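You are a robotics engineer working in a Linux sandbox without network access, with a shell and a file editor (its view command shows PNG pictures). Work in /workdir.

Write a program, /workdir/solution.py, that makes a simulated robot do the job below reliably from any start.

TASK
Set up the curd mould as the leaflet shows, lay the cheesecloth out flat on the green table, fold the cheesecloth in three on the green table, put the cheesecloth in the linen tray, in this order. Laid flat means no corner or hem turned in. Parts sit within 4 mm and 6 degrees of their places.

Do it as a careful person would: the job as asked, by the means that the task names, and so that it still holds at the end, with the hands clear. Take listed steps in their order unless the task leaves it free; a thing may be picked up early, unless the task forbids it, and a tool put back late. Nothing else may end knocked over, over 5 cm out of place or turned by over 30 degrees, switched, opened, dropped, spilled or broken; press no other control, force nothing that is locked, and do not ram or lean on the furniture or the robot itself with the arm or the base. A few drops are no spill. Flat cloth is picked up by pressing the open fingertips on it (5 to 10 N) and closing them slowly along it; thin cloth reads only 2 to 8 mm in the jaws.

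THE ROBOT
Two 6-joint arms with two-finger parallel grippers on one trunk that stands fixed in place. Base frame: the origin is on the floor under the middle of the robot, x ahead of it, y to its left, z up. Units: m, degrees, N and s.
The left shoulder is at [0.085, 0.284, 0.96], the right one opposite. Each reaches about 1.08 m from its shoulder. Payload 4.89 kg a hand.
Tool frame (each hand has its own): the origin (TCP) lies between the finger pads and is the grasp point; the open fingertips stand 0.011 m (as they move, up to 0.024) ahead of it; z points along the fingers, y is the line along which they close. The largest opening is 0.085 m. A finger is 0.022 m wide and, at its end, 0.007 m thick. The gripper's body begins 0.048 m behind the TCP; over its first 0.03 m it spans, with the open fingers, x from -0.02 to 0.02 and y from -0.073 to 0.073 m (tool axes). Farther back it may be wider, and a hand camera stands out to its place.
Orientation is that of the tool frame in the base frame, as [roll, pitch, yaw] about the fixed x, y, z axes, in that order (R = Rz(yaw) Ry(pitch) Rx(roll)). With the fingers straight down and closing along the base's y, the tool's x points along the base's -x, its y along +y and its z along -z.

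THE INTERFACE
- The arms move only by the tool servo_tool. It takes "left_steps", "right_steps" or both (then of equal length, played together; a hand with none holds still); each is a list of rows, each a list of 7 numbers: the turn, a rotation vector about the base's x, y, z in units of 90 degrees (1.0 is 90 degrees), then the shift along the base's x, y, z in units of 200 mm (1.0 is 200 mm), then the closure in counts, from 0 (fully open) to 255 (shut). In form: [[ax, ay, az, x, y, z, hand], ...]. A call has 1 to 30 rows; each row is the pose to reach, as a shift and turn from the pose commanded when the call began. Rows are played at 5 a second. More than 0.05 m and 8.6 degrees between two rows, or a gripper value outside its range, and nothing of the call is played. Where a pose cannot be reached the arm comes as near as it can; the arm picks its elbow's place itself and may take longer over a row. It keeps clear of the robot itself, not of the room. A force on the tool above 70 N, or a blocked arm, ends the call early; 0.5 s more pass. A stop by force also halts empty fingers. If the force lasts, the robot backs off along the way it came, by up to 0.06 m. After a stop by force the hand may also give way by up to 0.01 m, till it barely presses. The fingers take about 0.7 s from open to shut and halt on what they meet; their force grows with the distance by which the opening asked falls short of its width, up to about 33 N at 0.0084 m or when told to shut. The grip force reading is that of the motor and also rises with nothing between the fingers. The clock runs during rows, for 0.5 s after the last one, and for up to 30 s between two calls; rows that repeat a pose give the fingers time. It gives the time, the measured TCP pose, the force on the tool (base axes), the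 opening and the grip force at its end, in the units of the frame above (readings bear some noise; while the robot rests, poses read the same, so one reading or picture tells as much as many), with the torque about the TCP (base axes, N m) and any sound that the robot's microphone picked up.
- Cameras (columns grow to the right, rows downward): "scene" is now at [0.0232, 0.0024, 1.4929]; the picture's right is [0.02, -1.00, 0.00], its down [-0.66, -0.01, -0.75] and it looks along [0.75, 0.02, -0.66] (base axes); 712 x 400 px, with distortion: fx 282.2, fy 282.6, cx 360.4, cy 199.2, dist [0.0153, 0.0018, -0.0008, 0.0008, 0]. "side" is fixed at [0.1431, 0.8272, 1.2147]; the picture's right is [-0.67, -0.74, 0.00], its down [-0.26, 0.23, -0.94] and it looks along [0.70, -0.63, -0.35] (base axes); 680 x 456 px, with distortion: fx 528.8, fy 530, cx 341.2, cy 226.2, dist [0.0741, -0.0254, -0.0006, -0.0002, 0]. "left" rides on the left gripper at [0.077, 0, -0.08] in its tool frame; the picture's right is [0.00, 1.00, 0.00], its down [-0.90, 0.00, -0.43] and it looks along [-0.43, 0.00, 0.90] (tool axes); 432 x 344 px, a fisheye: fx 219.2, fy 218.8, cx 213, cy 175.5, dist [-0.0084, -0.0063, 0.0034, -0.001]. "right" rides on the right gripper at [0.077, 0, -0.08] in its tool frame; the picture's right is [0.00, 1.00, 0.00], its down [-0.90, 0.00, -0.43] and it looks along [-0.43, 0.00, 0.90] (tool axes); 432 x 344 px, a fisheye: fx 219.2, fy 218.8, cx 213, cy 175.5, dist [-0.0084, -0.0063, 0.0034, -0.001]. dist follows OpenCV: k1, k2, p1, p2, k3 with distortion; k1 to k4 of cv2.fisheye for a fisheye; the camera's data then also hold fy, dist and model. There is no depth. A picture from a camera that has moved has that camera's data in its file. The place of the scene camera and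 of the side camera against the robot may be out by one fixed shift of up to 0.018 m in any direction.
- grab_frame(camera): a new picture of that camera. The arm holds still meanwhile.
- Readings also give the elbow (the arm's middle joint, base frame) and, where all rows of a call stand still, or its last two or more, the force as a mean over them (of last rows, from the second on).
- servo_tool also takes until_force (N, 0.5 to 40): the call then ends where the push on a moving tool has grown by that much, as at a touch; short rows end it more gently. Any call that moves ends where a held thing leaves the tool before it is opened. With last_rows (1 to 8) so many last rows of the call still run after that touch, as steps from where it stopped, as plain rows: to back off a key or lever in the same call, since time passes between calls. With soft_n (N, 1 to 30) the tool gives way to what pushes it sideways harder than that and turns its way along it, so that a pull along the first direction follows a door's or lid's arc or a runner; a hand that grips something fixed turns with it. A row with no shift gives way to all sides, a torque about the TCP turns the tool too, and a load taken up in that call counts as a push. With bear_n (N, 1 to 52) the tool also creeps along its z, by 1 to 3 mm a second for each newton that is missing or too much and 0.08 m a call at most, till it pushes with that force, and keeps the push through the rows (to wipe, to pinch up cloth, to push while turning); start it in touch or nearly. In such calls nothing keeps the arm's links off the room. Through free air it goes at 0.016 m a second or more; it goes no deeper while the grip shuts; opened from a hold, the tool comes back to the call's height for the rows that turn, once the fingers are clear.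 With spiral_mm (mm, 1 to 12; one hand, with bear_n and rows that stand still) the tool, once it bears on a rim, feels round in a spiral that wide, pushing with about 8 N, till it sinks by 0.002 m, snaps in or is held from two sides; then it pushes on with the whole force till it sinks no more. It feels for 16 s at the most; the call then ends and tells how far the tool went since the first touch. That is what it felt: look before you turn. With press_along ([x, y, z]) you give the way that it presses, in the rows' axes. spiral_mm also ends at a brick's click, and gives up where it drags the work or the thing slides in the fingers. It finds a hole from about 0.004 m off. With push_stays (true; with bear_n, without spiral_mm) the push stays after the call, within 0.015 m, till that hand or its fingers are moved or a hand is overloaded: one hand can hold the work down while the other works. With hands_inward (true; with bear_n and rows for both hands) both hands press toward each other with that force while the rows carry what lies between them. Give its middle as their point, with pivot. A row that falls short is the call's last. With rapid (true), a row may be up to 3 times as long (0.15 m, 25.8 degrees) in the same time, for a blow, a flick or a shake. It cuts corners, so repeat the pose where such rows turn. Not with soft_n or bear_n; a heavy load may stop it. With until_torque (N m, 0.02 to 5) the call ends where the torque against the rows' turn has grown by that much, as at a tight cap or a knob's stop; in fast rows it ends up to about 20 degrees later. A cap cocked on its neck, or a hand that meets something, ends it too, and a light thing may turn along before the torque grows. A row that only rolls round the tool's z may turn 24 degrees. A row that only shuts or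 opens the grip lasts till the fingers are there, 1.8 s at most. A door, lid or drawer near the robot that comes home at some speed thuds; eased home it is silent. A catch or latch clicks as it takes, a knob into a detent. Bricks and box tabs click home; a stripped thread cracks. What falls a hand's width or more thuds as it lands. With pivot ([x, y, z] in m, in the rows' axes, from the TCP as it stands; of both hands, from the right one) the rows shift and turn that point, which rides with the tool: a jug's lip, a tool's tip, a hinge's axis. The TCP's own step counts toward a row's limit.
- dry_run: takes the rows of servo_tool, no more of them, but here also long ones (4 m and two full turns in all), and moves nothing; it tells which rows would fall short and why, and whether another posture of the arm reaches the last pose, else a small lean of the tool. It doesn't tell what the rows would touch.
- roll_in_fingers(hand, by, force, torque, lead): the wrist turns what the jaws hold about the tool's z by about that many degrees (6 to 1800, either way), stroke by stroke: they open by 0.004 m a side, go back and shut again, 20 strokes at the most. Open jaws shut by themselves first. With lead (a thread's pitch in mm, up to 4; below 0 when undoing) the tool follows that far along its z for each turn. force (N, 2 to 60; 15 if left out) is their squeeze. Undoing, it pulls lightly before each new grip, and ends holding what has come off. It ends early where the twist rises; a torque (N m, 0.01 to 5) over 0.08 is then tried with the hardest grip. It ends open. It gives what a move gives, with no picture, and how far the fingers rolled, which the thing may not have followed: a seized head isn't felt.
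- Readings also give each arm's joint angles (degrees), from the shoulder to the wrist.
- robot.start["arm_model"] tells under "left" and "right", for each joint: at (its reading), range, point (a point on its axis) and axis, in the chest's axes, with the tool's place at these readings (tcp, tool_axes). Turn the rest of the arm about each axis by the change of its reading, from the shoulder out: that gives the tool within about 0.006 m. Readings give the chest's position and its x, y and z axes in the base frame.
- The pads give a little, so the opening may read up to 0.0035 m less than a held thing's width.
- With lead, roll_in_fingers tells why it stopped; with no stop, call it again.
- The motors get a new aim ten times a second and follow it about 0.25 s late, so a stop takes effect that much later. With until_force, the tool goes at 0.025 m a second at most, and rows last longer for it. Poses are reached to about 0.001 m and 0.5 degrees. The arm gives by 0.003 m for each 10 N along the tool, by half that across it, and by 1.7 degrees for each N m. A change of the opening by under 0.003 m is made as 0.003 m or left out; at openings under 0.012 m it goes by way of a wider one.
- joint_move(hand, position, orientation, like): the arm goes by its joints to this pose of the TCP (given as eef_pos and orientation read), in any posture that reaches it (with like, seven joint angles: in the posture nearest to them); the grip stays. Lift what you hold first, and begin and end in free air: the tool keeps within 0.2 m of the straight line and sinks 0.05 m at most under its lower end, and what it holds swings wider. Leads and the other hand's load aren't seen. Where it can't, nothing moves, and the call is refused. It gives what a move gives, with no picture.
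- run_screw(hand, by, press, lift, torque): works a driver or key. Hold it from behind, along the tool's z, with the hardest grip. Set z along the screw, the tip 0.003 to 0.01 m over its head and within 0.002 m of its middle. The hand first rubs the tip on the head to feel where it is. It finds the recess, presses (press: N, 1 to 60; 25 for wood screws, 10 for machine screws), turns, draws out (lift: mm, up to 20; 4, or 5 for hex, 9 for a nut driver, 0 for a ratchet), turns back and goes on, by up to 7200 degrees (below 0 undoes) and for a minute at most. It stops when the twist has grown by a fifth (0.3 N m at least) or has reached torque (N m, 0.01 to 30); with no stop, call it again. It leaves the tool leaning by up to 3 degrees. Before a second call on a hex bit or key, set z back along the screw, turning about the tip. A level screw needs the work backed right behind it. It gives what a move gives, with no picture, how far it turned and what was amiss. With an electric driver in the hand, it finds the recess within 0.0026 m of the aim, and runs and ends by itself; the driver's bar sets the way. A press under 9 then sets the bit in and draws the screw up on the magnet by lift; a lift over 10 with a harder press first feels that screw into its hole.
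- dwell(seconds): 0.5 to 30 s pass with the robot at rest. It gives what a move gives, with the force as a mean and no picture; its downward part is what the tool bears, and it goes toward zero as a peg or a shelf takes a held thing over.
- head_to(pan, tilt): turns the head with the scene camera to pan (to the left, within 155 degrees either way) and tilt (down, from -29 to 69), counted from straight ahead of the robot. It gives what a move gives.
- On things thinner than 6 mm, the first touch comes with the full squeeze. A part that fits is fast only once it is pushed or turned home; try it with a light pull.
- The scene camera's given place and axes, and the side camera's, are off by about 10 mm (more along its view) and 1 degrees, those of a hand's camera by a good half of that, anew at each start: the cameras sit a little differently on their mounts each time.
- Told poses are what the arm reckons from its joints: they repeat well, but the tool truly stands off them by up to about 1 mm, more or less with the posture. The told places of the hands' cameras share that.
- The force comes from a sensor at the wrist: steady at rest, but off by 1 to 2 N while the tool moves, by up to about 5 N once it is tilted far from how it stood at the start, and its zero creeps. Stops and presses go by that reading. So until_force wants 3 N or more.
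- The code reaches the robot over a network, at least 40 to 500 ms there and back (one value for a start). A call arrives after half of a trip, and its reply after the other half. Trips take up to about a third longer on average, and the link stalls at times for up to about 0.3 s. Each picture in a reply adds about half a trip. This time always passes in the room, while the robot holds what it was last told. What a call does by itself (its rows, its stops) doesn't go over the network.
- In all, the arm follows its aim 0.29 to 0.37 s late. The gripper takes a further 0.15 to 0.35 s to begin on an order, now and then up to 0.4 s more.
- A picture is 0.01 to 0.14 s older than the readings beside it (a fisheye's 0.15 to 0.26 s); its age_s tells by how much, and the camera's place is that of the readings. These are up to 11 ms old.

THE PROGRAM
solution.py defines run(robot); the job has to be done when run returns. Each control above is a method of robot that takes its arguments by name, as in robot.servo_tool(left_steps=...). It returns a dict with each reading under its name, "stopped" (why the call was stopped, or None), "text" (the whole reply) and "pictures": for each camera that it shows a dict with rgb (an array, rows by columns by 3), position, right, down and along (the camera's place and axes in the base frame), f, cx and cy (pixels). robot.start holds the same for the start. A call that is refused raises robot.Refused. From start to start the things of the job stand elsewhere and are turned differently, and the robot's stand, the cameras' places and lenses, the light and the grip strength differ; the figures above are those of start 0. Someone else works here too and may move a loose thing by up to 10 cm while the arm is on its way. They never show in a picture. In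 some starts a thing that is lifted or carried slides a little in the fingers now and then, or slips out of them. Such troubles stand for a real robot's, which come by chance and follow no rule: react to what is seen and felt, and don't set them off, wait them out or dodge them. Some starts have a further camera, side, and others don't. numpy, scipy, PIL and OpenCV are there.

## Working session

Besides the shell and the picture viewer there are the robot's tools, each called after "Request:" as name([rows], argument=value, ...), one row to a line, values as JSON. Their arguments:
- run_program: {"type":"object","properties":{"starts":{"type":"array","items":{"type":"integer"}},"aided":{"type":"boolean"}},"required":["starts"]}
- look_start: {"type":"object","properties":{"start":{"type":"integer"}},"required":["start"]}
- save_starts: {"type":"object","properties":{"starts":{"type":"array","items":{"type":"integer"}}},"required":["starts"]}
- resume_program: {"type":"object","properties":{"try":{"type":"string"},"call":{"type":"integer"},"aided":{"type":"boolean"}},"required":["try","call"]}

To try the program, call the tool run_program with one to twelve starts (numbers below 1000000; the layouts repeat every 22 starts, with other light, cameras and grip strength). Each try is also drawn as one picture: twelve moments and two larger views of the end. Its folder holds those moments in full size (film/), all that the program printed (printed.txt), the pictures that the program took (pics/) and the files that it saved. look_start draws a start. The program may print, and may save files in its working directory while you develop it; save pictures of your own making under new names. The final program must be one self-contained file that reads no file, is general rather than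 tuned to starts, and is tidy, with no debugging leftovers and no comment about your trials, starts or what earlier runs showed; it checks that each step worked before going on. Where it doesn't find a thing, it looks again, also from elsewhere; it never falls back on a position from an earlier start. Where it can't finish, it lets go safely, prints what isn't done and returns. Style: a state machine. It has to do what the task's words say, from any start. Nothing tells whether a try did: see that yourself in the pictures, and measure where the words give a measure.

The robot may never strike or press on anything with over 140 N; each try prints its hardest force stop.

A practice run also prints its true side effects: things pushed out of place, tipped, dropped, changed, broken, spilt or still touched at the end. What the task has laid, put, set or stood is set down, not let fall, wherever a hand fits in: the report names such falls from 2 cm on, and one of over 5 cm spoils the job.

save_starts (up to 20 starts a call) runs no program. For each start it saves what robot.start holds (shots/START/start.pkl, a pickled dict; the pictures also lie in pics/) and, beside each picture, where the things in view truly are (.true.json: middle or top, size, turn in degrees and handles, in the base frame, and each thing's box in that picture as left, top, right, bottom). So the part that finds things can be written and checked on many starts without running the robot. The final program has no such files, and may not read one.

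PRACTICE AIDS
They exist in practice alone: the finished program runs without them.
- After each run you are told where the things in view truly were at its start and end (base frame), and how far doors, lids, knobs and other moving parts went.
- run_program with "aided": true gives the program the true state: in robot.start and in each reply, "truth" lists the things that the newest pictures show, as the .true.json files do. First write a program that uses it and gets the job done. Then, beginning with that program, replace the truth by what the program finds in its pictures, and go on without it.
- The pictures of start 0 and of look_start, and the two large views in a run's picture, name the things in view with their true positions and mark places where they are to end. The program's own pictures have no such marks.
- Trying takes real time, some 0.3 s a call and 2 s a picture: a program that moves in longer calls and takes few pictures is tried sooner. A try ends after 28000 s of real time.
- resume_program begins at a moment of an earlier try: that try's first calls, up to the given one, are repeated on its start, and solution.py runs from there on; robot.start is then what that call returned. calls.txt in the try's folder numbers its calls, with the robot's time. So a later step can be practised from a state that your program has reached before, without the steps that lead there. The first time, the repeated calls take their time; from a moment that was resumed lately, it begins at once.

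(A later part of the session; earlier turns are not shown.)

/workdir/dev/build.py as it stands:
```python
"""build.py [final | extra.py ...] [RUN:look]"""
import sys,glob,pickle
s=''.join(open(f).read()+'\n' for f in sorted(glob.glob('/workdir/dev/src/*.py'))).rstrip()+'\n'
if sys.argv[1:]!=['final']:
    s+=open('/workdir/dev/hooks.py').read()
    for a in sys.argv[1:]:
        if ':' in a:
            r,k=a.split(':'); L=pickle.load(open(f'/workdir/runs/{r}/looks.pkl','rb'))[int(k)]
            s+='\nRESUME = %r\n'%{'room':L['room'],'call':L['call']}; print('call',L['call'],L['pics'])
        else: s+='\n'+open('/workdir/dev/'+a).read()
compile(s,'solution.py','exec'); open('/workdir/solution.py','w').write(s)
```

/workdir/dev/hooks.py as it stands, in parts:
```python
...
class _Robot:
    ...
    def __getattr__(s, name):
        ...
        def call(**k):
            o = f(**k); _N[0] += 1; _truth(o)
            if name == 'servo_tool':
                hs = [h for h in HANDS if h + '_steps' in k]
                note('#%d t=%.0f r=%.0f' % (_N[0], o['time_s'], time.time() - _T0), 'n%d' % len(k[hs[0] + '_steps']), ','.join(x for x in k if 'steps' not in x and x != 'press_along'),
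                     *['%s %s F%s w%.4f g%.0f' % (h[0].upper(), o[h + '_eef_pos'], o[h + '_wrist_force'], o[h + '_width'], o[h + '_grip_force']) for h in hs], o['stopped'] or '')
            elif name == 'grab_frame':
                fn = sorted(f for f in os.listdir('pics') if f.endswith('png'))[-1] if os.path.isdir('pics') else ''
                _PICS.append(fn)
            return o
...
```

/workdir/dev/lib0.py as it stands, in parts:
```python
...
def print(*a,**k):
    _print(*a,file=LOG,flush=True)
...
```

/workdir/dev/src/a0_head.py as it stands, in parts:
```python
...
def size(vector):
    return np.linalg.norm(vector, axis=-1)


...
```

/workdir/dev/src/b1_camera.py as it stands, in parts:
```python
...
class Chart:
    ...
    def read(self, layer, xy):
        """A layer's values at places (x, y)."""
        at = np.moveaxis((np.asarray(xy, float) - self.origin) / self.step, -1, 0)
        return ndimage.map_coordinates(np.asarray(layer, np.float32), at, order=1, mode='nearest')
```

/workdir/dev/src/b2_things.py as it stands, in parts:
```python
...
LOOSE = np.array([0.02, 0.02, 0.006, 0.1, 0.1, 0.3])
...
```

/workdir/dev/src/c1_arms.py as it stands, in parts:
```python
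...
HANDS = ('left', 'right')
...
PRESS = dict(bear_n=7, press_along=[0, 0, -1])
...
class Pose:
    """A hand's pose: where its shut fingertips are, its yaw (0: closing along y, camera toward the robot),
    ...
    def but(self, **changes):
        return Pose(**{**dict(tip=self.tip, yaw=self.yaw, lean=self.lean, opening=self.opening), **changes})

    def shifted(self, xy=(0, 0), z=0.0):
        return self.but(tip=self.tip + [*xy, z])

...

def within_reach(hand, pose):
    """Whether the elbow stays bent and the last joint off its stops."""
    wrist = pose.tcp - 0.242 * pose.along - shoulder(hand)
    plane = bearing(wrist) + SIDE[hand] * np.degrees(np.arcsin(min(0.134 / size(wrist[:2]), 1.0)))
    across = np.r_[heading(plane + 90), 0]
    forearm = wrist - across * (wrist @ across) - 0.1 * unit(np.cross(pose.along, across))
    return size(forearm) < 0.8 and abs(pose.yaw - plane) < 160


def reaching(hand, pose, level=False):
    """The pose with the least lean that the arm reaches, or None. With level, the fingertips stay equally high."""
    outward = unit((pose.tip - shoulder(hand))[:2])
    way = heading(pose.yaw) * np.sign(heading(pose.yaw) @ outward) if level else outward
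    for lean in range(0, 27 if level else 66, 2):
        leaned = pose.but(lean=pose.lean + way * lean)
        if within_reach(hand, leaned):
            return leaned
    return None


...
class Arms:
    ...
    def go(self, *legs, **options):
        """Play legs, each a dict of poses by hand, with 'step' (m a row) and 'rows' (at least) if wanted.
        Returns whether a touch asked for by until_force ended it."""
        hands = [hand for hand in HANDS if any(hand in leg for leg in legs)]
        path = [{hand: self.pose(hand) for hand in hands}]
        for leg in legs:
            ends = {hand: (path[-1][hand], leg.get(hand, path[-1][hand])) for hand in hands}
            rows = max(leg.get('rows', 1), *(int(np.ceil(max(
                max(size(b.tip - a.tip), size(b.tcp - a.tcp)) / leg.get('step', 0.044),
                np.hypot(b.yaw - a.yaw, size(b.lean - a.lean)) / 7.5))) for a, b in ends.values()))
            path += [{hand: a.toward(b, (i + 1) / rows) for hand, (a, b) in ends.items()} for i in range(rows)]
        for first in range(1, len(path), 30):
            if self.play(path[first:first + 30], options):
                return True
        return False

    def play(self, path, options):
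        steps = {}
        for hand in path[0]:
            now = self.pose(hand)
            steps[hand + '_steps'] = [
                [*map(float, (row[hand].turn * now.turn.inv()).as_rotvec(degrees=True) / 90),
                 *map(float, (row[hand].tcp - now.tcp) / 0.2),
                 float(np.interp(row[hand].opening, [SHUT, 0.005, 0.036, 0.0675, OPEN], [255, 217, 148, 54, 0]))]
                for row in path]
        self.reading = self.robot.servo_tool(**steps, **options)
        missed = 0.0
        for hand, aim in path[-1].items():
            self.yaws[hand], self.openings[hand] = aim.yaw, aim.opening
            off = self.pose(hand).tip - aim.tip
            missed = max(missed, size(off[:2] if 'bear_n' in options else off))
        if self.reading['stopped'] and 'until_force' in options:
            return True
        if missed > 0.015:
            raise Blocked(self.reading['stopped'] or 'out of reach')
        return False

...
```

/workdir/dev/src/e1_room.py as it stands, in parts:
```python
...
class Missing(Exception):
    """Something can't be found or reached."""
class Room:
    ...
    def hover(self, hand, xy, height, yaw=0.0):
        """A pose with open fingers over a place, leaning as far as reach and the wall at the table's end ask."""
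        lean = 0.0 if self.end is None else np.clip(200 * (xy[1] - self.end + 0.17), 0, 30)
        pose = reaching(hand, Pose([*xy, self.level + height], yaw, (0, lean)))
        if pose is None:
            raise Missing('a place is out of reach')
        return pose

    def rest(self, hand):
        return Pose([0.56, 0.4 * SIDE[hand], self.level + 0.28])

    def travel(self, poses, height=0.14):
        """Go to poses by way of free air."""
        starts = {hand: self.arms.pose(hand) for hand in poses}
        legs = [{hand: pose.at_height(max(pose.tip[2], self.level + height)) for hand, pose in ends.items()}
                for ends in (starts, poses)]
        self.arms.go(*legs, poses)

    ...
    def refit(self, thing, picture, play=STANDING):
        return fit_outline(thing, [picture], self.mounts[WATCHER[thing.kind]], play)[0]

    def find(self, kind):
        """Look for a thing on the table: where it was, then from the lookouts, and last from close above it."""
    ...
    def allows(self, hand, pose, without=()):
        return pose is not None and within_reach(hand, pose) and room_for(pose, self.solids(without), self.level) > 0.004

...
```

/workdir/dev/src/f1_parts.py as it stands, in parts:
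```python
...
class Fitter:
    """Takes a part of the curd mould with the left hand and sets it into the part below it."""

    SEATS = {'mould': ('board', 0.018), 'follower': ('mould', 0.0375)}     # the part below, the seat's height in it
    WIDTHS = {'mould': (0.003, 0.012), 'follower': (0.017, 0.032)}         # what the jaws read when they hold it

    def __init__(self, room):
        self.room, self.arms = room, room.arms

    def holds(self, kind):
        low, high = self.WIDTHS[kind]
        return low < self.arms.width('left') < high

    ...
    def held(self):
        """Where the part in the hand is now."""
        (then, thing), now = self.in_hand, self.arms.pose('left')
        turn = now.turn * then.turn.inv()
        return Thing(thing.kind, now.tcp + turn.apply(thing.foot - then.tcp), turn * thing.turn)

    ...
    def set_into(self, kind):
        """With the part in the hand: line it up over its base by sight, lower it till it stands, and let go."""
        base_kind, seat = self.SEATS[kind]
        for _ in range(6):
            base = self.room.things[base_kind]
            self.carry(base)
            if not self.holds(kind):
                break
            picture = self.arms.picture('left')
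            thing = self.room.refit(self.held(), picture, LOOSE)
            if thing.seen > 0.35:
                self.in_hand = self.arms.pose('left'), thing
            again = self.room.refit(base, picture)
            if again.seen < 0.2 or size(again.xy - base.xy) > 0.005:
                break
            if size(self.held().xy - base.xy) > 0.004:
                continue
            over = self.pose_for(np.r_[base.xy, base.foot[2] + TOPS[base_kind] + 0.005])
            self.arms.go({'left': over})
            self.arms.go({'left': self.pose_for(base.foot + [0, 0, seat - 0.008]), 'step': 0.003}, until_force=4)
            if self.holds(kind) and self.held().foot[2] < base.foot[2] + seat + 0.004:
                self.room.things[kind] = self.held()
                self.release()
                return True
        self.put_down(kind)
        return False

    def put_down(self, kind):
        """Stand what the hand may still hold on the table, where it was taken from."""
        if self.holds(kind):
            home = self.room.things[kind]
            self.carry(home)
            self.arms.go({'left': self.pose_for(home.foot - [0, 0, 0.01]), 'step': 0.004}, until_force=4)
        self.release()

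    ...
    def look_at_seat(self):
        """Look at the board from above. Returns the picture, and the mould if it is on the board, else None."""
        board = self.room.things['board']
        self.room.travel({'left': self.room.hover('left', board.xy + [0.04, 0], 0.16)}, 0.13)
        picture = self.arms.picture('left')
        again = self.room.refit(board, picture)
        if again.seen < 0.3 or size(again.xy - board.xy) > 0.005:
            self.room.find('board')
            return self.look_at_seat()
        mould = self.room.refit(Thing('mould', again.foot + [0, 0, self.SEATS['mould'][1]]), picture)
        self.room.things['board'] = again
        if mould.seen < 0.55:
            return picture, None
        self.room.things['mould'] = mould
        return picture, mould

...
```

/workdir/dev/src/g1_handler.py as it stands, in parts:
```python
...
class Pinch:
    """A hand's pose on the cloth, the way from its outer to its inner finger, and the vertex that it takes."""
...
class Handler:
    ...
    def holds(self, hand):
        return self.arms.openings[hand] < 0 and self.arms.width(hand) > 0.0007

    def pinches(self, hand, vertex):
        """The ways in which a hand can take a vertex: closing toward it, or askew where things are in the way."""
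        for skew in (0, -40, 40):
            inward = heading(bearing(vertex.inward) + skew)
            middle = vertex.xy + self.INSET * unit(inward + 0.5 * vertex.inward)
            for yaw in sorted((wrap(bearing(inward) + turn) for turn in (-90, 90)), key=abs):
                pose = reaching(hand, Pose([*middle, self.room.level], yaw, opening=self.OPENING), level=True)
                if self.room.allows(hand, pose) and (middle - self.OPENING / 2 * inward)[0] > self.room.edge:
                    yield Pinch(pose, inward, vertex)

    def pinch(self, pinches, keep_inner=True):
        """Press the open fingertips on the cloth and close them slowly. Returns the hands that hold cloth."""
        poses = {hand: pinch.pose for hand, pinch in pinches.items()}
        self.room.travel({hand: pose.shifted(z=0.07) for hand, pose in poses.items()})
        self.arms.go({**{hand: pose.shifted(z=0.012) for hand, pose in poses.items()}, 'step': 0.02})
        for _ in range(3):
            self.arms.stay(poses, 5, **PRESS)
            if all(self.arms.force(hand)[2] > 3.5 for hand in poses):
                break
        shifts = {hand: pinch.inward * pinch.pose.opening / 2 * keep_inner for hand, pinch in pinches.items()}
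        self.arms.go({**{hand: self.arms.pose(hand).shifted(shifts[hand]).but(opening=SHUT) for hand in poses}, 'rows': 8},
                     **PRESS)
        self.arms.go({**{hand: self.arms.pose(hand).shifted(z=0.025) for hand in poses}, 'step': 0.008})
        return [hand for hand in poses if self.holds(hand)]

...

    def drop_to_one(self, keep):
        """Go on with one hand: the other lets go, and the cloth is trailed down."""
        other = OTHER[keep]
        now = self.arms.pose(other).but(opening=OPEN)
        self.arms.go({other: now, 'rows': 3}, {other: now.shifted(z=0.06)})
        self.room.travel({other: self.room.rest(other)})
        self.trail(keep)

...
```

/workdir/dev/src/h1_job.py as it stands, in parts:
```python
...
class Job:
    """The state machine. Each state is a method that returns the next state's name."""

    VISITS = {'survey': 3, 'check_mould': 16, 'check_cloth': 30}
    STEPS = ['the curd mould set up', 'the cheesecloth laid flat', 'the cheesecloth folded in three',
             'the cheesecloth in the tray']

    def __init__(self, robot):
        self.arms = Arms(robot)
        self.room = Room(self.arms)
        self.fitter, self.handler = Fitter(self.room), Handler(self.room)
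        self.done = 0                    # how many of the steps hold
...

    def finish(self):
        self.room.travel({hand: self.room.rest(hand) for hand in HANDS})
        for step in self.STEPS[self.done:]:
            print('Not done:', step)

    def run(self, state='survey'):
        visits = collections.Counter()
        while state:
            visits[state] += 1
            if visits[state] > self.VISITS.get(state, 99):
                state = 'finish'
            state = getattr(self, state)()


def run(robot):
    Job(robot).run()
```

```bash
cd /workdir && python - <<'EOF'
import re
def sub(f,a,b,n=1):
    s=open(f).read(); assert s.count(a)>=1,(f,a); open(f,'w').write(s.replace(a,b) if n==0 else s.replace(a,b,n))
f='dev/src/c1_arms.py'
sub(f,"""            ends = {hand: (path[-1][hand], leg.get(hand, path[-1][hand])) for hand in hands}
""","""            aims = {hand: leg.get(hand, path[-1][hand]) for hand in hands}
            ends = {hand: (path[-1][hand], reaching(hand, aim, stretch=0.808) or aim) for hand, aim in aims.items()}
""")
sub(f,"def within_reach(hand, pose):","def within_reach(hand, pose, stretch=0.8):")
sub(f,"size(forearm) < 0.8 and","size(forearm) < stretch and")
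sub(f,"def reaching(hand, pose, level=False):","def reaching(hand, pose, level=False, stretch=0.8):")
sub(f,"        if within_reach(hand, leaned):","        if within_reach(hand, leaned, stretch):")
sub(f,"""        if missed > 0.015:
""","""        if self.reading['stopped'] or missed > 0.015:
""")
sub(f,'''        """Play legs, each a dict of poses by hand, with 'step' (m a row) and 'rows' (at least) if wanted.
''','''        """Play legs, each a dict of poses by hand, with 'step' (m a row) and 'rows' (at least) if wanted.
        A hand leans where it wouldn't reach otherwise.
''')
f='dev/src/f1_parts.py'
sub(f,"""    WIDTHS =""","""    SLACK = {'mould': 0.0045, 'follower': 0.011}                           # how far above its seat it may stop
    WIDTHS =""")
sub(f,"""            thing = self.room.refit(self.held(), picture, LOOSE)
            if thing.seen > 0.35:
                self.in_hand = self.arms.pose('left'), thing
""","""            if kind == 'mould' and (thing := self.room.refit(self.held(), picture, LOOSE)).seen > 0.65:
                self.in_hand = self.arms.pose('left'), thing
""")
sub(f,"seat + 0.004:","seat + self.SLACK[kind]:")
sub(f,'''        board = self.room.things['board']
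        self.room.travel({'left': self.room.hover('left', board.xy + [0.04, 0], 0.16)}, 0.13)
        picture = self.arms.picture('left')
        again = self.room.refit(board, picture)
        if again.seen < 0.3 or size(again.xy - board.xy) > 0.005:
            self.room.find('board')
            return self.look_at_seat()
''','''        board = self.room.things['board']
        for _ in range(3):
            self.room.travel({'left': self.room.hover('left', board.xy + [0.04, 0], 0.16)}, 0.13)
            picture = self.arms.picture('left')
            again = self.room.refit(board, picture)
            if again.seen > 0.3 and size(again.xy - board.xy) < 0.005:
                break
            board = self.room.find('board')
        else:
            raise Missing('the board')
''')
f='dev/src/g1_handler.py'
sub(f,"""                pose = reaching(hand, Pose([*middle, self.room.level], yaw, opening=self.OPENING), level=True)
                if self.room.allows(hand, pose) and (middle - self.OPENING / 2 * inward)[0] > self.room.edge:
                    yield Pinch(pose, inward, vertex)
""","""                pose = Pose([*middle, self.room.level], yaw, opening=self.OPENING)
                ends = [reaching(hand, pose.shifted(shift * inward), level=True) for shift in (0, self.OPENING / 2)]
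                if None not in ends and (middle - self.OPENING / 2 * inward)[0] > self.room.edge:
                    pose = pose.but(lean=max((end.lean for end in ends), key=size))
                    if self.room.allows(hand, pose):
                        yield Pinch(pose, inward, vertex)
""")
sub(f,"""'rows': 8},
                     **PRESS)""","""'rows': 8},
                     {'rows': 2}, **PRESS)""")
sub(f,"""    def drop_to_one(self, keep):""","""    def give_up(self):
        \"\"\"Lay down whatever cloth the hands still hold.\"\"\"
        holding = [hand for hand in HANDS if self.holds(hand)]
        if holding:
            self.drop_to_one(holding[0])

    def drop_to_one(self, keep):""")
f='dev/src/h1_job.py'
sub(f,"""    def finish(self):""","""    def recover(self):
        \"\"\"After a stop, a slip or a vain search: set down what the hands hold and look at everything anew.\"\"\"
        if self.done:
            self.handler.give_up()
        elif isinstance(self.plan, Thing):
            self.fitter.put_down(self.plan.kind)
        self.room.travel({hand: self.room.rest(hand) for hand in HANDS})
        return 'check_mould' if self.room.edge else 'survey'

    def finish(self):""")
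sub(f,"""            state = getattr(self, state)()
""","""            try:
                state = getattr(self, state)()
            except (Blocked, Missing, self.arms.robot.Refused) as trouble:
                print(f'Trouble in {state}: {trouble}')
                state = None if state == 'finish' else 'recover'
""")
sub(f,"'check_cloth': 30}","'check_cloth': 30, 'recover': 12}")
f='dev/hooks.py'
sub(f,"o['stopped'] or '')","o['stopped'] or '', *[v for x, v in o.items() if 'out of reach' in x])")
EOF
echo "Job.VISITS['check_cloth']=8" > dev/x1.py; python dev/build.py x1.py
```

```text
(no output)
```

Request:
run_program(starts=[0,1,2,3,4,5,6,7,8,9,10,11], aided=true)

```text
start 0: the program ran to its end; ended at 330 s after 178 calls; force stops 0; side effects: none; picture: runs/023_start0/film.png
truly, at the start (base frame, m): draining board middle [0.731, 0.243, 0.753], turned 31.0 degrees; white curd mould middle [0.887, 0.454, 0.769], turned -78.0 degrees; wooden follower middle [0.749, 0.444, 0.762], turned -129.0 degrees; cheesecloth middle [0.844, 0.016, 0.759], its own corners [[0.807, -0.012, 0.741], [0.858, -0.083, 0.742], [0.817, 0.095, 0.758], [0.823, 0.095, 0.741]], 19% lying open; green table top [0.875, 0.05, 0.74], turned -90.0 degrees; cheese tray top [0.825, -0.3, 0.746], turned -90.0 degrees; linen tray middle [0.825, -0.3, 0.755], turned -90.0 degrees; leaflet middle [1.064, 0.48, 0.873], turned -90.0 degrees
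truly, at the end (base frame, m): draining board middle [0.731, 0.243, 0.753], turned 31.0 degrees; white curd mould middle [0.732, 0.244, 0.787], turned -78.0 degrees; wooden follower middle [0.732, 0.244, 0.818], turned -128.0 degrees; cheesecloth middle [0.692, 0.041, 0.743], its own corners [[0.555, -0.106, 0.722], [0.793, -0.062, 0.741], [0.806, 0.205, 0.741], [0.589, 0.141, 0.74]], 80% lying open; green table top [0.875, 0.05, 0.74], turned -90.0 degrees; cheese tray top [0.828, -0.31, 0.746], turned -93.0 degrees; linen tray middle [0.828, -0.31, 0.755], turned -93.0 degrees
Trouble in spread: out of reach
Trouble in spread: out of reach
Trouble in recover: out of reach
Trouble in recover: out of reach
Trouble in recover: out of reach
Trouble in recover: out of reach
Trouble in recover: out of reach
Trouble in recover: out of reach
Trouble in recover: out of reach
Trouble in recover: out of reach
Trouble in recover: out of reach
Trouble in recover: out of reach
Trouble in recover: out of reach
Not done: the cheesecloth laid flat
Not done: the cheesecloth folded in three
Not done: the cheesecloth in the tray
m+ in f+ in 18 [x+ x+] E 91 [x+ x+] N 91 [x+ x+] E 96 [x+ x+] N 91 91 [x+ x+] | done 1 real 880

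start 1: the program ran to its end; ended at 458 s after 222 calls; force stops 0; side effects: none; picture: runs/023_start1/film.png
truly, at the start (base frame, m): draining board middle [0.782, 0.137, 0.753], turned 11.0 degrees; white curd mould middle [0.85, 0.415, 0.769], turned -65.0 degrees; wooden follower middle [0.67, 0.398, 0.762], turned -133.0 degrees; cheesecloth middle [0.842, -0.098, 0.765], its own corners [[0.838, -0.041, 0.744], [0.825, -0.167, 0.742], [0.78, -0.096, 0.745], [0.864, -0.019, 0.741]], 17% lying open; cheese tray top [0.825, -0.45, 0.746], turned -90.0 degrees
truly, at the end (base frame, m): draining board middle [0.782, 0.137, 0.753], turned 11.0 degrees; white curd mould middle [0.781, 0.136, 0.787], turned -66.0 degrees; wooden follower middle [0.782, 0.138, 0.818], turned -132.0 degrees; cheesecloth middle [0.734, -0.142, 0.742], its own corners [[0.587, 0.004, 0.744], [0.608, -0.264, 0.741], [0.879, -0.294, 0.745], [0.874, -0.007, 0.761]], 95% lying open; green table top [0.875, -0.1, 0.74], turned -90.0 degrees; cheese tray top [0.825, -0.45, 0.746], turned -90.0 degrees; linen tray middle [0.825, -0.45, 0.755], turned -90.0 degrees
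Trouble in spread: out of reach
Not done: the cheesecloth laid flat
Not done: the cheesecloth folded in three
Not done: the cheesecloth in the tray
m+ in f- f+ in 15 [x+] T 25 [x+ x+] E 61 [x+ x+] N 94 [x+ x+] E 98 [x+ x+] N 89 89 [x+ x+] E 93 [x+ x+] N | done 1 real 1194

start 2: the program ran to its end; ended at 402 s after 202 calls; force stops 0; side effects: none; picture: runs/023_start2/film.png
truly, at the start (base frame, m): draining board middle [0.836, 0.204, 0.753], turned 157.0 degrees; white curd mould middle [0.814, 0.483, 0.769], turned -85.0 degrees; wooden follower middle [0.728, 0.359, 0.762], turned 10.0 degrees; cheesecloth middle [0.866, -0.111, 0.763], its own corners [[0.818, -0.105, 0.741], [0.893, -0.189, 0.744], [0.837, -0.107, 0.785], [0.871, -0.017, 0.741]], 18% lying open; green table top [0.875, -0.05, 0.74], turned -90.0 degrees; cheese tray top [0.825, -0.4, 0.746], turned -90.0 degrees
truly, at the end (base frame, m): draining board middle [0.836, 0.204, 0.753], turned 157.0 degrees; white curd mould middle [0.836, 0.204, 0.787], turned -86.0 degrees; wooden follower middle [0.837, 0.204, 0.818], turned 10.0 degrees; cheesecloth middle [0.741, -0.08, 0.745], its own corners [[0.592, -0.188, 0.741], [0.846, -0.196, 0.741], [0.844, 0.046, 0.741], [0.633, 0.021, 0.741]], 75% lying open; green table top [0.875, -0.05, 0.74], turned -90.0 degrees; cheese tray top [0.825, -0.4, 0.746], turned -90.0 degrees; linen tray middle [0.825, -0.4, 0.755], turned -90.0 degrees
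Trouble in spread: out of reach
Trouble in spread: out of reach
Not done: the cheesecloth laid flat
Not done: the cheesecloth folded in three
Not done: the cheesecloth in the tray
m+ in f+ in 16 [x+] T 41 [x+ x+] E 67 [x+ x+] N 88 [x+ x+] E 96 [x+ x+] N 86 86 [x+ x+] N 74 | done 1 real 1022

start 3: the program ran to its end; ended at 380 s after 214 calls; force stops 0; side effects: none; picture: runs/023_start3/film.png
truly, at the start (base frame, m): draining board middle [0.822, 0.184, 0.753], turned 149.0 degrees; white curd mould middle [0.838, 0.501, 0.769], turned 128.0 degrees; wooden follower middle [0.851, 0.351, 0.762], turned 136.0 degrees; cheesecloth middle [0.88, -0.06, 0.767], its own corners [[0.822, -0.033, 0.746], [0.853, -0.125, 0.741], [0.807, -0.036, 0.767], [0.928, 0.02, 0.741]], 18% lying open; green table top [0.875, -0.05, 0.74], turned -90.0 degrees; cheese tray top [0.825, -0.4, 0.746], turned -90.0 degrees; leaflet middle [1.043, 0.362, 0.873], turned -89.0 degrees
truly, at the end (base frame, m): draining board middle [0.822, 0.184, 0.753], turned 149.0 degrees; white curd mould middle [0.822, 0.184, 0.787], turned 128.0 degrees; wooden follower middle [0.822, 0.186, 0.818], turned 136.0 degrees; cheesecloth middle [0.794, -0.082, 0.741], its own corners [[0.934, -0.229, 0.747], [0.94, 0.056, 0.742], [0.647, 0.08, 0.741], [0.648, -0.223, 0.753]], 97% lying open; green table top [0.875, -0.05, 0.74], turned -90.0 degrees; cheese tray top [0.825, -0.4, 0.746], turned -90.0 degrees; linen tray middle [0.825, -0.4, 0.755], turned -90.0 degrees
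Not done: the cheesecloth laid flat
Not done: the cheesecloth folded in three
Not done: the cheesecloth in the tray
m+ in f+ in 16 [x+] T 28 [x+ x+] E 64 [x+ x+] N 76 [x+ x+] E 89 [x+ x+] N 93 [x+ x+] E 95 [x+ x+] N 95 [x+ x+] E | done 1 real 1193

start 4: the program ran to its end; ended at 393 s after 209 calls; force stops 0; side effects: none; picture: runs/023_start4/film.png
truly, at the start (base frame, m): draining board middle [0.828, 0.323, 0.753], turned -127.0 degrees; white curd mould middle [0.892, 0.504, 0.769], turned 167.0 degrees; wooden follower middle [0.745, 0.538, 0.762], turned 129.0 degrees; cheesecloth middle [0.856, 0.017, 0.767], its own corners [[0.807, 0.03, 0.741], [0.848, -0.06, 0.742], [0.791, -0.009, 0.766], [0.813, 0.089, 0.742]], 19% lying open; green table top [0.875, 0.05, 0.74], turned -90.0 degrees; cheese tray top [0.825, -0.3, 0.746], turned -90.0 degrees; linen tray middle [0.825, -0.3, 0.755], turned -90.0 degrees
truly, at the end (base frame, m): draining board middle [0.828, 0.323, 0.753], turned -127.0 degrees; white curd mould middle [0.829, 0.323, 0.787], turned 163.0 degrees; wooden follower middle [0.829, 0.323, 0.818], turned 129.0 degrees; cheesecloth middle [0.812, 0.016, 0.743], its own corners [[0.664, -0.128, 0.754], [0.892, -0.111, 0.749], [0.911, 0.155, 0.755], [0.672, 0.17, 0.743]], 85% lying open; green table top [0.875, 0.05, 0.74], turned -90.0 degrees; cheese tray top [0.825, -0.3, 0.746], turned -90.0 degrees; linen tray middle [0.825, -0.3, 0.755], turned -90.0 degrees
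Trouble in spread: out of reach
Not done: the cheesecloth laid flat
Not done: the cheesecloth folded in three
Not done: the cheesecloth in the tray
m+ in f+ in 17 [x+] T 28 [x+] T 29 [x+ x+] E 74 [x+ x+] N 91 [x+ x+] E 89 [x+ x+] N 88 [x+ x+] E 86 | done 1 real 1214

start 5: the program ran to its end; ended at 380 s after 202 calls; force stops 0; side effects: none; picture: runs/023_start5/film.png
truly, at the start (base frame, m): draining board middle [0.855, 0.275, 0.753], turned -90.0 degrees; white curd mould middle [0.823, 0.419, 0.769], turned 2.0 degrees; wooden follower middle [0.686, 0.178, 0.762], turned 131.0 degrees; cheesecloth middle [0.798, 0.008, 0.762], its own corners [[0.741, 0.0, 0.746], [0.82, -0.087, 0.741], [0.773, 0.079, 0.784], [0.753, 0.078, 0.741]], 22% lying open; green table top [0.875, 0.0, 0.74], turned -90.0 degrees; cheese tray top [0.825, -0.35, 0.746], turned -90.0 degrees
truly, at the end (base frame, m): draining board middle [0.855, 0.275, 0.753], turned -90.0 degrees; white curd mould middle [0.854, 0.274, 0.787], turned 1.0 degrees; wooden follower middle [0.854, 0.273, 0.818], turned 131.0 degrees; cheesecloth middle [0.799, -0.009, 0.742], its own corners [[0.656, -0.169, 0.748], [0.933, -0.135, 0.749], [0.948, 0.131, 0.741], [0.655, 0.13, 0.753]], 91% lying open; green table top [0.875, 0.0, 0.74], turned -90.0 degrees; cheese tray top [0.825, -0.35, 0.746], turned -90.0 degrees; linen tray middle [0.825, -0.35, 0.755], turned -90.0 degrees
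Trouble in spread: out of reach
Trouble in spread: out of reach
Not done: the cheesecloth laid flat
Not done: the cheesecloth folded in three
Not done: the cheesecloth in the tray
m+ in f+ in 19 [x+ x+] E 67 [x+ x+] N 93 93 [x+ x+] E 86 [x+ x+] N 89 [x+ x+] E 92 [x+ x+] E 91 | done 1 real 1038

start 6: the program ran to its end; ended at 232 s after 133 calls; force stops 0; side effects: none; picture: runs/023_start6/film.png
truly, at the start (base frame, m): draining board middle [0.82, 0.232, 0.753], turned 97.0 degrees; white curd mould middle [0.868, 0.405, 0.769], turned 63.0 degrees; wooden follower middle [0.722, 0.391, 0.762], turned 154.0 degrees; cheesecloth middle [0.903, -0.052, 0.77], its own corners [[0.861, -0.022, 0.741], [0.869, -0.131, 0.741], [0.837, -0.041, 0.765], [0.945, 0.034, 0.74]], 19% lying open; green table top [0.875, 0.0, 0.74], turned -90.0 degrees; cheese tray top [0.825, -0.35, 0.746], turned -90.0 degrees; linen tray middle [0.825, -0.35, 0.755], turned -90.0 degrees
truly, at the end (base frame, m): draining board middle [0.82, 0.232, 0.753], turned 97.0 degrees; white curd mould middle [0.82, 0.233, 0.787], turned 62.0 degrees; wooden follower middle [0.82, 0.232, 0.818], turned 154.0 degrees; cheesecloth middle [0.709, 0.035, 0.749], its own corners [[0.909, 0.026, 0.741], [0.751, 0.069, 0.743], [0.593, -0.049, 0.741], [0.651, 0.048, 0.741]], 46% lying open; green table top [0.875, 0.0, 0.74], turned -90.0 degrees; cheese tray top [0.825, -0.35, 0.746], turned -90.0 degrees; linen tray middle [0.825, -0.35, 0.755], turned -90.0 degrees
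Trouble in spread: stopped in row 3 (left hand): the arm was blocked (hand on the other arm); the commanded pose is now the measured one
Trouble in spread: out of reach
Trouble in recover: out of reach
Trouble in recover: out of reach
Trouble in recover: out of reach
Trouble in recover: out of reach
Trouble in recover: out of reach
Trouble in recover: out of reach
Trouble in recover: out of reach
Trouble in recover: out of reach
Trouble in recover: out of reach
Trouble in recover: out of reach
Trouble in recover: out of reach
Not done: the cheesecloth laid flat
Not done: the cheesecloth folded in three
Not done: the cheesecloth in the tray
m+ in f+ in 18 [x+] T 40 T 43 [x+ x+] | done 1 real 589

start 7: the program ran to its end; ended at 431 s after 211 calls; force stops 0; side effects: yd cheese cloth is still touched; picture: runs/023_start7/film.png
truly, at the start (base frame, m): draining board middle [0.801, 0.2, 0.753], turned 104.0 degrees; white curd mould middle [0.894, 0.427, 0.769], turned -74.0 degrees; wooden follower middle [0.703, 0.457, 0.762], turned -18.0 degrees; cheesecloth middle [0.809, -0.016, 0.765], its own corners [[0.764, 0.0, 0.741], [0.803, -0.107, 0.741], [0.758, 0.011, 0.766], [0.833, 0.073, 0.741]], 17% lying open; cheese tray top [0.825, -0.35, 0.746], turned -90.0 degrees; linen tray middle [0.825, -0.35, 0.755], turned -90.0 degrees
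truly, at the end (base frame, m): draining board middle [0.801, 0.2, 0.753], turned 104.0 degrees; white curd mould middle [0.801, 0.2, 0.787], turned -73.0 degrees; wooden follower middle [0.802, 0.2, 0.818], turned -18.0 degrees; cheesecloth middle [0.718, 0.026, 0.765], its own corners [[0.833, 0.036, 0.831], [0.753, -0.038, 0.755], [0.661, 0.038, 0.79], [0.769, -0.03, 0.785]], 23% lying open; green table top [0.875, 0.0, 0.74], turned -90.0 degrees; cheese tray top [0.825, -0.35, 0.746], turned -90.0 degrees; linen tray middle [0.825, -0.35, 0.755], turned -90.0 degrees
Trouble in spread: out of reach
Trouble in spread: out of reach
Trouble in spread: stopped in row 9 (left hand): the arm was blocked (forearm on the other arm); the commanded pose is now the measured one
Trouble in recover: out of reach
Trouble in recover: out of reach
Trouble in recover: out of reach
Trouble in recover: out of reach
Trouble in recover: out of reach
Trouble in recover: out of reach
Trouble in recover: out of reach
Trouble in recover: out of reach
Trouble in recover: out of reach
Trouble in recover: out of reach
Trouble in finish: out of reach
m+ in f+ in 16 [x+ x+] N 33 [x+ x+] fail T 33 [x+] T 30 [x+ x+] N 34 34 33 [x+] T 22 | done 1 real 1306

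start 8: the program ran to its end; ended at 419 s after 217 calls; force stops 0; side effects: none; picture: runs/023_start8/film.png
truly, at the start (base frame, m): draining board middle [0.773, 0.402, 0.753], turned 50.0 degrees; white curd mould middle [0.832, 0.68, 0.769], turned -151.0 degrees; wooden follower middle [0.691, 0.604, 0.762], turned -159.0 degrees; cheesecloth middle [0.807, 0.15, 0.766], its own corners [[0.764, 0.149, 0.75], [0.845, 0.08, 0.741], [0.748, 0.16, 0.762], [0.753, 0.228, 0.741]], 17% lying open; green table top [0.875, 0.2, 0.74], turned -90.0 degrees; cheese tray top [0.825, -0.15, 0.746], turned -90.0 degrees; linen tray middle [0.825, -0.15, 0.755], turned -90.0 degrees
truly, at the end (base frame, m): draining board middle [0.773, 0.402, 0.753], turned 50.0 degrees; white curd mould middle [0.774, 0.401, 0.787], turned -152.0 degrees; wooden follower middle [0.774, 0.402, 0.818], turned -158.0 degrees; cheesecloth middle [0.796, 0.132, 0.742], its own corners [[0.942, 0.278, 0.741], [0.932, -0.011, 0.751], [0.636, -0.018, 0.741], [0.653, 0.283, 0.741]], 95% lying open; green table top [0.875, 0.2, 0.74], turned -90.0 degrees; cheese tray top [0.825, -0.15, 0.746], turned -90.0 degrees
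Not done: the cheesecloth laid flat
Not done: the cheesecloth folded in three
Not done: the cheesecloth in the tray
m+ in f+ in 16 [x+ x+] fail T 33 [x+ x+] E 44 [x+ x+] N 76 [x+ x+] E 79 [x+ x+] N 90 [x+ x+] E 89 [x+ x+] N 89 [x+ x+] E | done 1 real 1299

start 9: the program ran to its end; ended at 378 s after 202 calls; force stops 0; side effects: none; picture: runs/023_start9/film.png
truly, at the start (base frame, m): draining board middle [0.734, 0.157, 0.753], turned 156.0 degrees; white curd mould middle [0.868, 0.35, 0.769], turned -110.0 degrees; wooden follower middle [0.68, 0.341, 0.762], turned 108.0 degrees; cheesecloth middle [0.815, -0.152, 0.762], its own corners [[0.777, -0.109, 0.741], [0.793, -0.23, 0.741], [0.79, -0.097, 0.766], [0.82, -0.076, 0.742]], 17% lying open; green table top [0.875, -0.1, 0.74], turned -90.0 degrees; cheese tray top [0.825, -0.45, 0.746], turned -90.0 degrees; linen tray middle [0.825, -0.45, 0.755], turned -90.0 degrees
truly, at the end (base frame, m): draining board middle [0.734, 0.157, 0.753], turned 156.0 degrees; white curd mould middle [0.735, 0.158, 0.787], turned -110.0 degrees; wooden follower middle [0.735, 0.157, 0.818], turned 108.0 degrees; cheesecloth middle [0.863, -0.11, 0.747], its own corners [[0.866, -0.226, 0.759], [0.702, -0.13, 0.741], [0.801, -0.014, 0.754], [0.893, -0.037, 0.743]], 48% lying open; green table top [0.875, -0.1, 0.74], turned -90.0 degrees; cheese tray top [0.825, -0.45, 0.746], turned -90.0 degrees; linen tray middle [0.825, -0.45, 0.755], turned -90.0 degrees
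Trouble in spread: out of reach
Trouble in spread: out of reach
Not done: the cheesecloth laid flat
Not done: the cheesecloth folded in three
Not done: the cheesecloth in the tray
m+ in f+ in 16 [x+ x+] N 40 [x+ x+] E 37 37 37 [x+] T 50 [x+ x+] E 58 [x+ x+] E 52 [x+ x+] E | done 1 real 1167

start 10: the program ran to its end; ended at 443 s after 217 calls; force stops 0; side effects: none; picture: runs/023_start10/film.png
truly, at the start (base frame, m): draining board middle [0.76, 0.181, 0.753], turned 87.0 degrees; white curd mould middle [0.833, 0.452, 0.769], turned 98.0 degrees; wooden follower middle [0.691, 0.371, 0.762], turned 96.0 degrees; cheesecloth middle [0.851, 0.013, 0.765], its own corners [[0.804, 0.02, 0.743], [0.867, -0.08, 0.743], [0.795, 0.008, 0.757], [0.838, 0.106, 0.741]], 18% lying open; green table top [0.875, 0.0, 0.74], turned -90.0 degrees; cheese tray top [0.825, -0.35, 0.746], turned -90.0 degrees; linen tray middle [0.825, -0.35, 0.755], turned -90.0 degrees
truly, at the end (base frame, m): draining board middle [0.76, 0.181, 0.753], turned 87.0 degrees; white curd mould middle [0.759, 0.181, 0.787], turned 96.0 degrees; wooden follower middle [0.76, 0.18, 0.818], turned 96.0 degrees; cheesecloth middle [0.726, -0.072, 0.743], its own corners [[0.6, 0.082, 0.741], [0.827, 0.041, 0.741], [0.883, -0.222, 0.741], [0.6, -0.205, 0.741]], 89% lying open; green table top [0.875, 0.0, 0.74], turned -90.0 degrees; cheese tray top [0.825, -0.35, 0.746], turned -90.0 degrees; linen tray middle [0.825, -0.35, 0.755], turned -90.0 degrees
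Not done: the cheesecloth laid flat
Not done: the cheesecloth folded in three
Not done: the cheesecloth in the tray
m+ in f+ in 17 [x+ x+] fail T 33 [x+] T 32 [x+ x+] E 27 [x+ x+] N 65 [x+ x+] E 98 [x+ x+] N 90 [x+ x+] E 91 [x+ x+] N | done 1 real 1415

start 11: the program ran to its end; ended at 407 s after 205 calls; force stops 0; side effects: none; picture: runs/023_start11/film.png
truly, at the start (base frame, m): draining board middle [0.745, 0.308, 0.753], turned -97.0 degrees; white curd mould middle [0.862, 0.515, 0.769], turned -90.0 degrees; wooden follower middle [0.689, 0.489, 0.762], turned 34.0 degrees; cheesecloth middle [0.908, 0.031, 0.766], its own corners [[0.875, 0.059, 0.741], [0.913, -0.052, 0.741], [0.851, 0.03, 0.749], [0.899, 0.14, 0.741]], 18% lying open; green table top [0.875, 0.05, 0.74], turned -90.0 degrees; cheese tray top [0.825, -0.3, 0.746], turned -90.0 degrees; linen tray middle [0.825, -0.3, 0.755], turned -90.0 degrees
truly, at the end (base frame, m): draining board middle [0.745, 0.308, 0.753], turned -97.0 degrees; white curd mould middle [0.745, 0.309, 0.787], turned -82.0 degrees; wooden follower middle [0.746, 0.309, 0.818], turned 34.0 degrees; cheesecloth middle [0.886, 0.005, 0.752], its own corners [[0.941, -0.133, 0.743], [0.764, -0.008, 0.741], [0.914, 0.179, 0.762], [0.887, -0.064, 0.741]], 34% lying open; green table top [0.875, 0.05, 0.74], turned -90.0 degrees; cheese tray top [0.825, -0.3, 0.746], turned -90.0 degrees; linen tray middle [0.825, -0.3, 0.755], turned -90.0 degrees
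Trouble in spread: out of reach
Trouble in spread: out of reach
Trouble in spread: out of reach
Not done: the cheesecloth laid flat
Not done: the cheesecloth folded in three
Not done: the cheesecloth in the tray
m- m+ in f+ in 17 [x+] T 22 22 22 22 [x+] T 33 [x+] T 32 [x+] T 27 [x+ x+] E | done 1 real 1136
```

```bash
cd /workdir; grep -h -B1 "short by" runs/023_start*/log.txt | grep "short by" | awk '!seen[$4 $5 $6 $7]++' | sed -e 's/F\[[^]]*\]//g' | cut -c1-260 | head -40; grep -h "LOOK\|PINCH\|SPREAD" runs/023_start3/log.txt | cut -c1-420
```

```text
#147 t=274 r=716 n10  L [0.6405, 0.0977, 0.9254]  w0.0648 g0 R [0.8422, 0.0689, 0.933]  w0.0653 g0  row 7 (row 7: the arm would meet the other arm; short by 0.016 m and 1.0 degrees)
#166 t=307 r=795 n21  L [0.6331, 0.0729, 0.8681]  w0.0027 g25 R [0.8124, 0.1274, 0.8467]  w0.0020 g33  row 3 (row 3: the arm would meet the other arm; short by 0.022 m and 5.0 degrees)
#167 t=310 r=806 n5  R [0.8121, 0.1272, 0.8876]  w0.0853 g0  row 5 (row 5: the arm would meet the other arm; short by 0.019 m and 0.0 degrees)
#170 t=315 r=828 n5  R [0.8122, 0.1272, 0.8875]  w0.0853 g0  row 4 (row 4: the arm would meet the other arm; short by 0.03 m and 0.0 degrees)
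#180 t=365 r=932 n11  L [0.6473, -0.0286, 0.9415]  w0.0672 g0 R [0.8215, -0.0563, 0.9467]  w0.0675 g0  row 7 (row 7: the arm would meet the other arm; short by 0.011 m and 1.0 degrees)
#98 t=182 r=376 n12  L [0.767, 0.0285, 0.9524]  w0.0668 g0 R [0.6636, -0.0282, 0.9492]  w0.0665 g0  row 8 (row 8: the arm would meet the other arm; short by 0.023 m and 7.0 degrees) row 8 (row 8: the arm would meet the other arm; short by 0.019 m and 3.0 degre
#111 t=203 r=424 n12  L [0.763, 0.035, 0.9521]  w0.0668 g0 R [0.673, -0.035, 0.9516]  w0.0668 g0  row 8 (row 8: the arm would meet the other arm; short by 0.024 m and 7.0 degrees) row 8 (row 8: the arm would meet the other arm; short by 0.018 m and 2.0 degrees
#124 t=224 r=477 n12  L [0.7672, 0.0281, 0.9532]  w0.0668 g0 R [0.6634, -0.0286, 0.9488]  w0.0668 g0  row 8 (row 8: the arm would meet the other arm; short by 0.023 m and 7.0 degrees) row 8 (row 8: the arm would meet the other arm; short by 0.019 m and 3.0 deg
#166 t=328 r=844 n11  L [0.6529, -0.1512, 0.9438]  w0.0673 g0 R [0.8103, -0.2134, 0.9413]  w0.0673 g0  row 7 (row 7: the arm would meet the other arm; short by 0.005 m and 0.0 degrees)
#198 t=390 r=1009 n12  L [0.6875, 0.0319, 0.9199]  w0.0640 g0 R [0.8373, 0.0074, 0.9226]  w0.0640 g0  row 9 (row 9: the arm would meet the other arm; short by 0.004 m and 1.0 degrees)
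#205 t=383 r=1202 n10  L [0.8639, 0.1301, 0.9465]  w0.0680 g0 R [0.7205, 0.0771, 0.9494]  w0.0680 g0  row 6 (row 6: the arm would meet the other arm; short by 0.005 m and 1.0 degrees)
#109 t=197 r=489 n11  L [0.651, 0.0782, 0.9416]  w0.0675 g0 R [0.8376, 0.0436, 0.9489]  w0.0680 g0  row 7 (row 7: the arm would meet the other arm; short by 0.018 m and 1.0 degrees)
#198 t=370 r=1022 n10  L [0.7063, -0.0819, 0.9458]  w0.0651 g0 R [0.885, -0.1269, 0.9246]  w0.0651 g0  row 7 (row 7: the arm would meet the other arm; short by 0.04 m and 5.0 degrees)
#121 t=210 r=503 n19  L [0.6792, -0.032, 0.8584]  w0.0027 g20 R [0.8976, 0.0009, 0.8415]  w0.0120 g20  row 2 (row 2: the arm would meet the other arm; short by 0.016 m and 2.0 degrees)
#122 t=213 r=514 n5  R [0.8974, 0.0009, 0.8703]  w0.0853 g0  row 5 (row 5: the arm would meet the other arm; short by 0.031 m and 0.0 degrees)
#123 t=214 r=521 n5  R [0.8973, 0.0009, 0.8701]  w0.0853 g0  row 4 (row 4: the arm would meet the other arm; short by 0.03 m and 0.0 degrees)
#150 t=315 r=943 n11  L [0.7573, -0.1275, 0.9299]  w0.0643 g0 R [0.6113, -0.1391, 0.923]  w0.0641 g0  row 8 (row 8: the arm would meet the other arm; short by 0.012 m and 2.0 degrees)
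#163 t=337 r=976 n11  L [0.7569, -0.1322, 0.9263]  w0.0641 g0 R [0.6112, -0.1392, 0.9228]  w0.0643 g0  row 8 (row 8: the arm would meet the other arm; short by 0.005 m and 1.0 degrees)
#201 t=414 r=1240 n13  R [0.6476, 0.0076, 0.8801]  w0.0852 g0  row 2 (row 2: the arm would meet the other arm; short by 0.025 m and 0.0 degrees)
#202 t=416 r=1244 n5  R [0.6475, 0.0076, 0.8797]  w0.0852 g0  row 4 (row 4: the arm would meet the other arm; short by 0.03 m and 0.0 degrees)
#211 t=431 r=1306 n16  L [0.8112, 0.0304, 0.8322]  w0.0019 g40 R [0.6475, 0.0077, 0.8974]  w0.0852 g0  row 3 (row 3: the arm would meet the other arm; short by 0.035 m and 0.0 degrees)
#109 t=193 r=538 n10  L [0.7276, -0.18, 0.9358]  w0.0652 g0 R [0.8834, -0.227, 0.9254]  w0.0648 g0  row 7 (row 7: the arm would meet the other arm; short by 0.018 m and 3.0 degrees)
#122 t=211 r=575 n9  L [0.7278, -0.1789, 0.9366]  w0.0652 g0 R [0.8791, -0.2269, 0.9288]  w0.0655 g0  row 6 (row 6: the arm would meet the other arm; short by 0.015 m and 2.0 degrees)
   LOOK 0 079_left.png area 0.16 [0.202 0.12 ] flat False (0.18, 0.816, [[0.822, -0.033, 0.746], [0.853, -0.125, 0.741], [0.807, -0.036, 0.767], [0.928, 0.02, 0.741]])
   PINCH ['right'] right [ 0.884 -0.118] yaw -24 lean 0 (0.87,-0.15 h0 a115 l0.01)
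   LOOK 1 103_left.png area 0.28 [0.162 0.275] flat False (0.3, 0.79, [[0.722, -0.039, 0.741], [0.558, -0.068, 0.761], [0.587, 0.045, 0.741], [0.802, -0.154, 0.741]]) c3(0.80,-0.15 h0 a90 l0.94) (0.77,-0.01 h26 a107 l0.18) (0.75,-0.18 h16 a105 l0.13)
   PINCH ['left', 'right'] left [ 0.737 -0.018] yaw -93 lean 0 (0.77,-0.01 h26 a107 l0.18) right [ 0.773 -0.156] yaw 109 lean 0 (0.80,-0.15 h0 a90 l0.94)
   SPREAD True True {'left': np.float64(-85.0), 'right': np.float64(84.99999999999997)}
   LOOK 2 126_left.png area 0.64 [0.253 0.3  ] flat False (0.66, 0.772, [[0.92, -0.008, 0.741], [0.642, -0.021, 0.741], [0.638, -0.218, 0.741], [0.919, -0.142, 0.741]]) c2(0.64,-0.22 h0 a89 l0.95) (0.65,0.04 h2 a91 l0.84) (0.91,-0.19 h6 a92 l0.23)
   PINCH ['left', 'right'] left [0.666 0.015] yaw 38 lean 0 (0.65,0.04 h2 a91 l0.84) right [ 0.657 -0.193] yaw 142 lean 0 (0.64,-0.22 h0 a89 l0.95)
   SPREAD True False {'left': np.float64(45.0), 'right': np.float64(135.00000000000003)}
   LOOK 3 148_left.png area 0.76 [0.318 0.266] flat False (0.76, 0.776, [[0.856, 0.044, 0.745], [0.626, -0.043, 0.741], [0.593, -0.206, 0.75], [0.887, -0.216, 0.741]]) c3(0.89,-0.21 h0 a100 l0.52) (0.88,0.02 h36 a87 l0.13)
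   PINCH ['left', 'right'] left [ 0.859 -0.001] yaw -46 lean 0 (0.88,0.02 h36 a87 l0.13) right [ 0.864 -0.194] yaw 46 lean 0 (0.89,-0.21 h0 a100 l0.52)
   SPREAD True True {'left': np.float64(-45.0), 'right': np.float64(45.0)}
   LOOK 4 169_left.png area 0.89 [0.308 0.32 ] flat False (0.88, 0.774, [[0.907, 0.02, 0.741], [0.638, 0.074, 0.741], [0.639, -0.226, 0.742], [0.922, -0.195, 0.741]]) c2(0.64,-0.23 h0 a105 l0.49) c1(0.64,0.07 h2 a83 l0.34)
   PINCH ['left', 'right'] left [0.658 0.054] yaw 46 lean 0 (0.64,0.07 h2 a83 l0.34) right [ 0.661 -0.206] yaw -49 lean 0 (0.64,-0.23 h0 a105 l0.49)
   SPREAD True False {'left': np.float64(45.0), 'right': np.float64(-45.0)}
   LOOK 5 190_left.png area 0.93 [0.309 0.312] flat False (0.93, 0.759, [[0.887, 0.048, 0.752], [0.597, 0.042, 0.741], [0.594, -0.251, 0.741], [0.875, -0.241, 0.745]]) c0(0.89,0.05 h10 a88 l0.82) c3(0.88,-0.24 h2 a99 l0.58)
   PINCH ['left', 'right'] left [0.865 0.029] yaw -49 lean 0 (0.89,0.05 h10 a88 l0.82) right [ 0.857 -0.219] yaw 43 lean 0 (0.88,-0.24 h2 a99 l0.58)
   SPREAD True True {'left': np.float64(-45.0), 'right': np.float64(45.0)}
   LOOK 6 211_left.png area 0.95 [0.322 0.312] flat False (0.93, 0.765, [[0.939, 0.039, 0.75], [0.642, 0.048, 0.744], [0.642, -0.253, 0.741], [0.916, -0.22, 0.741]]) c2(0.64,-0.25 h6 a101 l0.49) c1(0.64,0.05 h8 a97 l0.38) (0.95,-0.19 h14 a108 l0.17)
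   PINCH ['left', 'right'] left [0.666 0.032] yaw 53 lean 0 (0.64,0.05 h8 a97 l0.38) right [ 0.661 -0.229] yaw -39 lean 0 (0.64,-0.25 h6 a101 l0.49)
   SPREAD True False {'left': np.float64(45.0), 'right': np.float64(-45.0)}
   LOOK 7 232_left.png area 0.95 [0.311 0.315] flat False (0.94, 0.757, [[0.881, 0.045, 0.744], [0.592, 0.038, 0.741], [0.59, -0.254, 0.741], [0.875, -0.239, 0.752]]) c0(0.88,0.05 h4 a101 l0.65) c2(0.59,-0.25 h6 a107 l0.12)
   PINCH ['left', 'right'] left [0.613 0.018] yaw 35 lean 0 (0.60,0.04 h6 a116 l0.02) right [0.859 0.026] yaw -47 lean 6 (0.88,0.05 h4 a101 l0.65)
   SPREAD True True {'left': np.float64(-45.0), 'right': np.float64(-134.99999999999997)}
```

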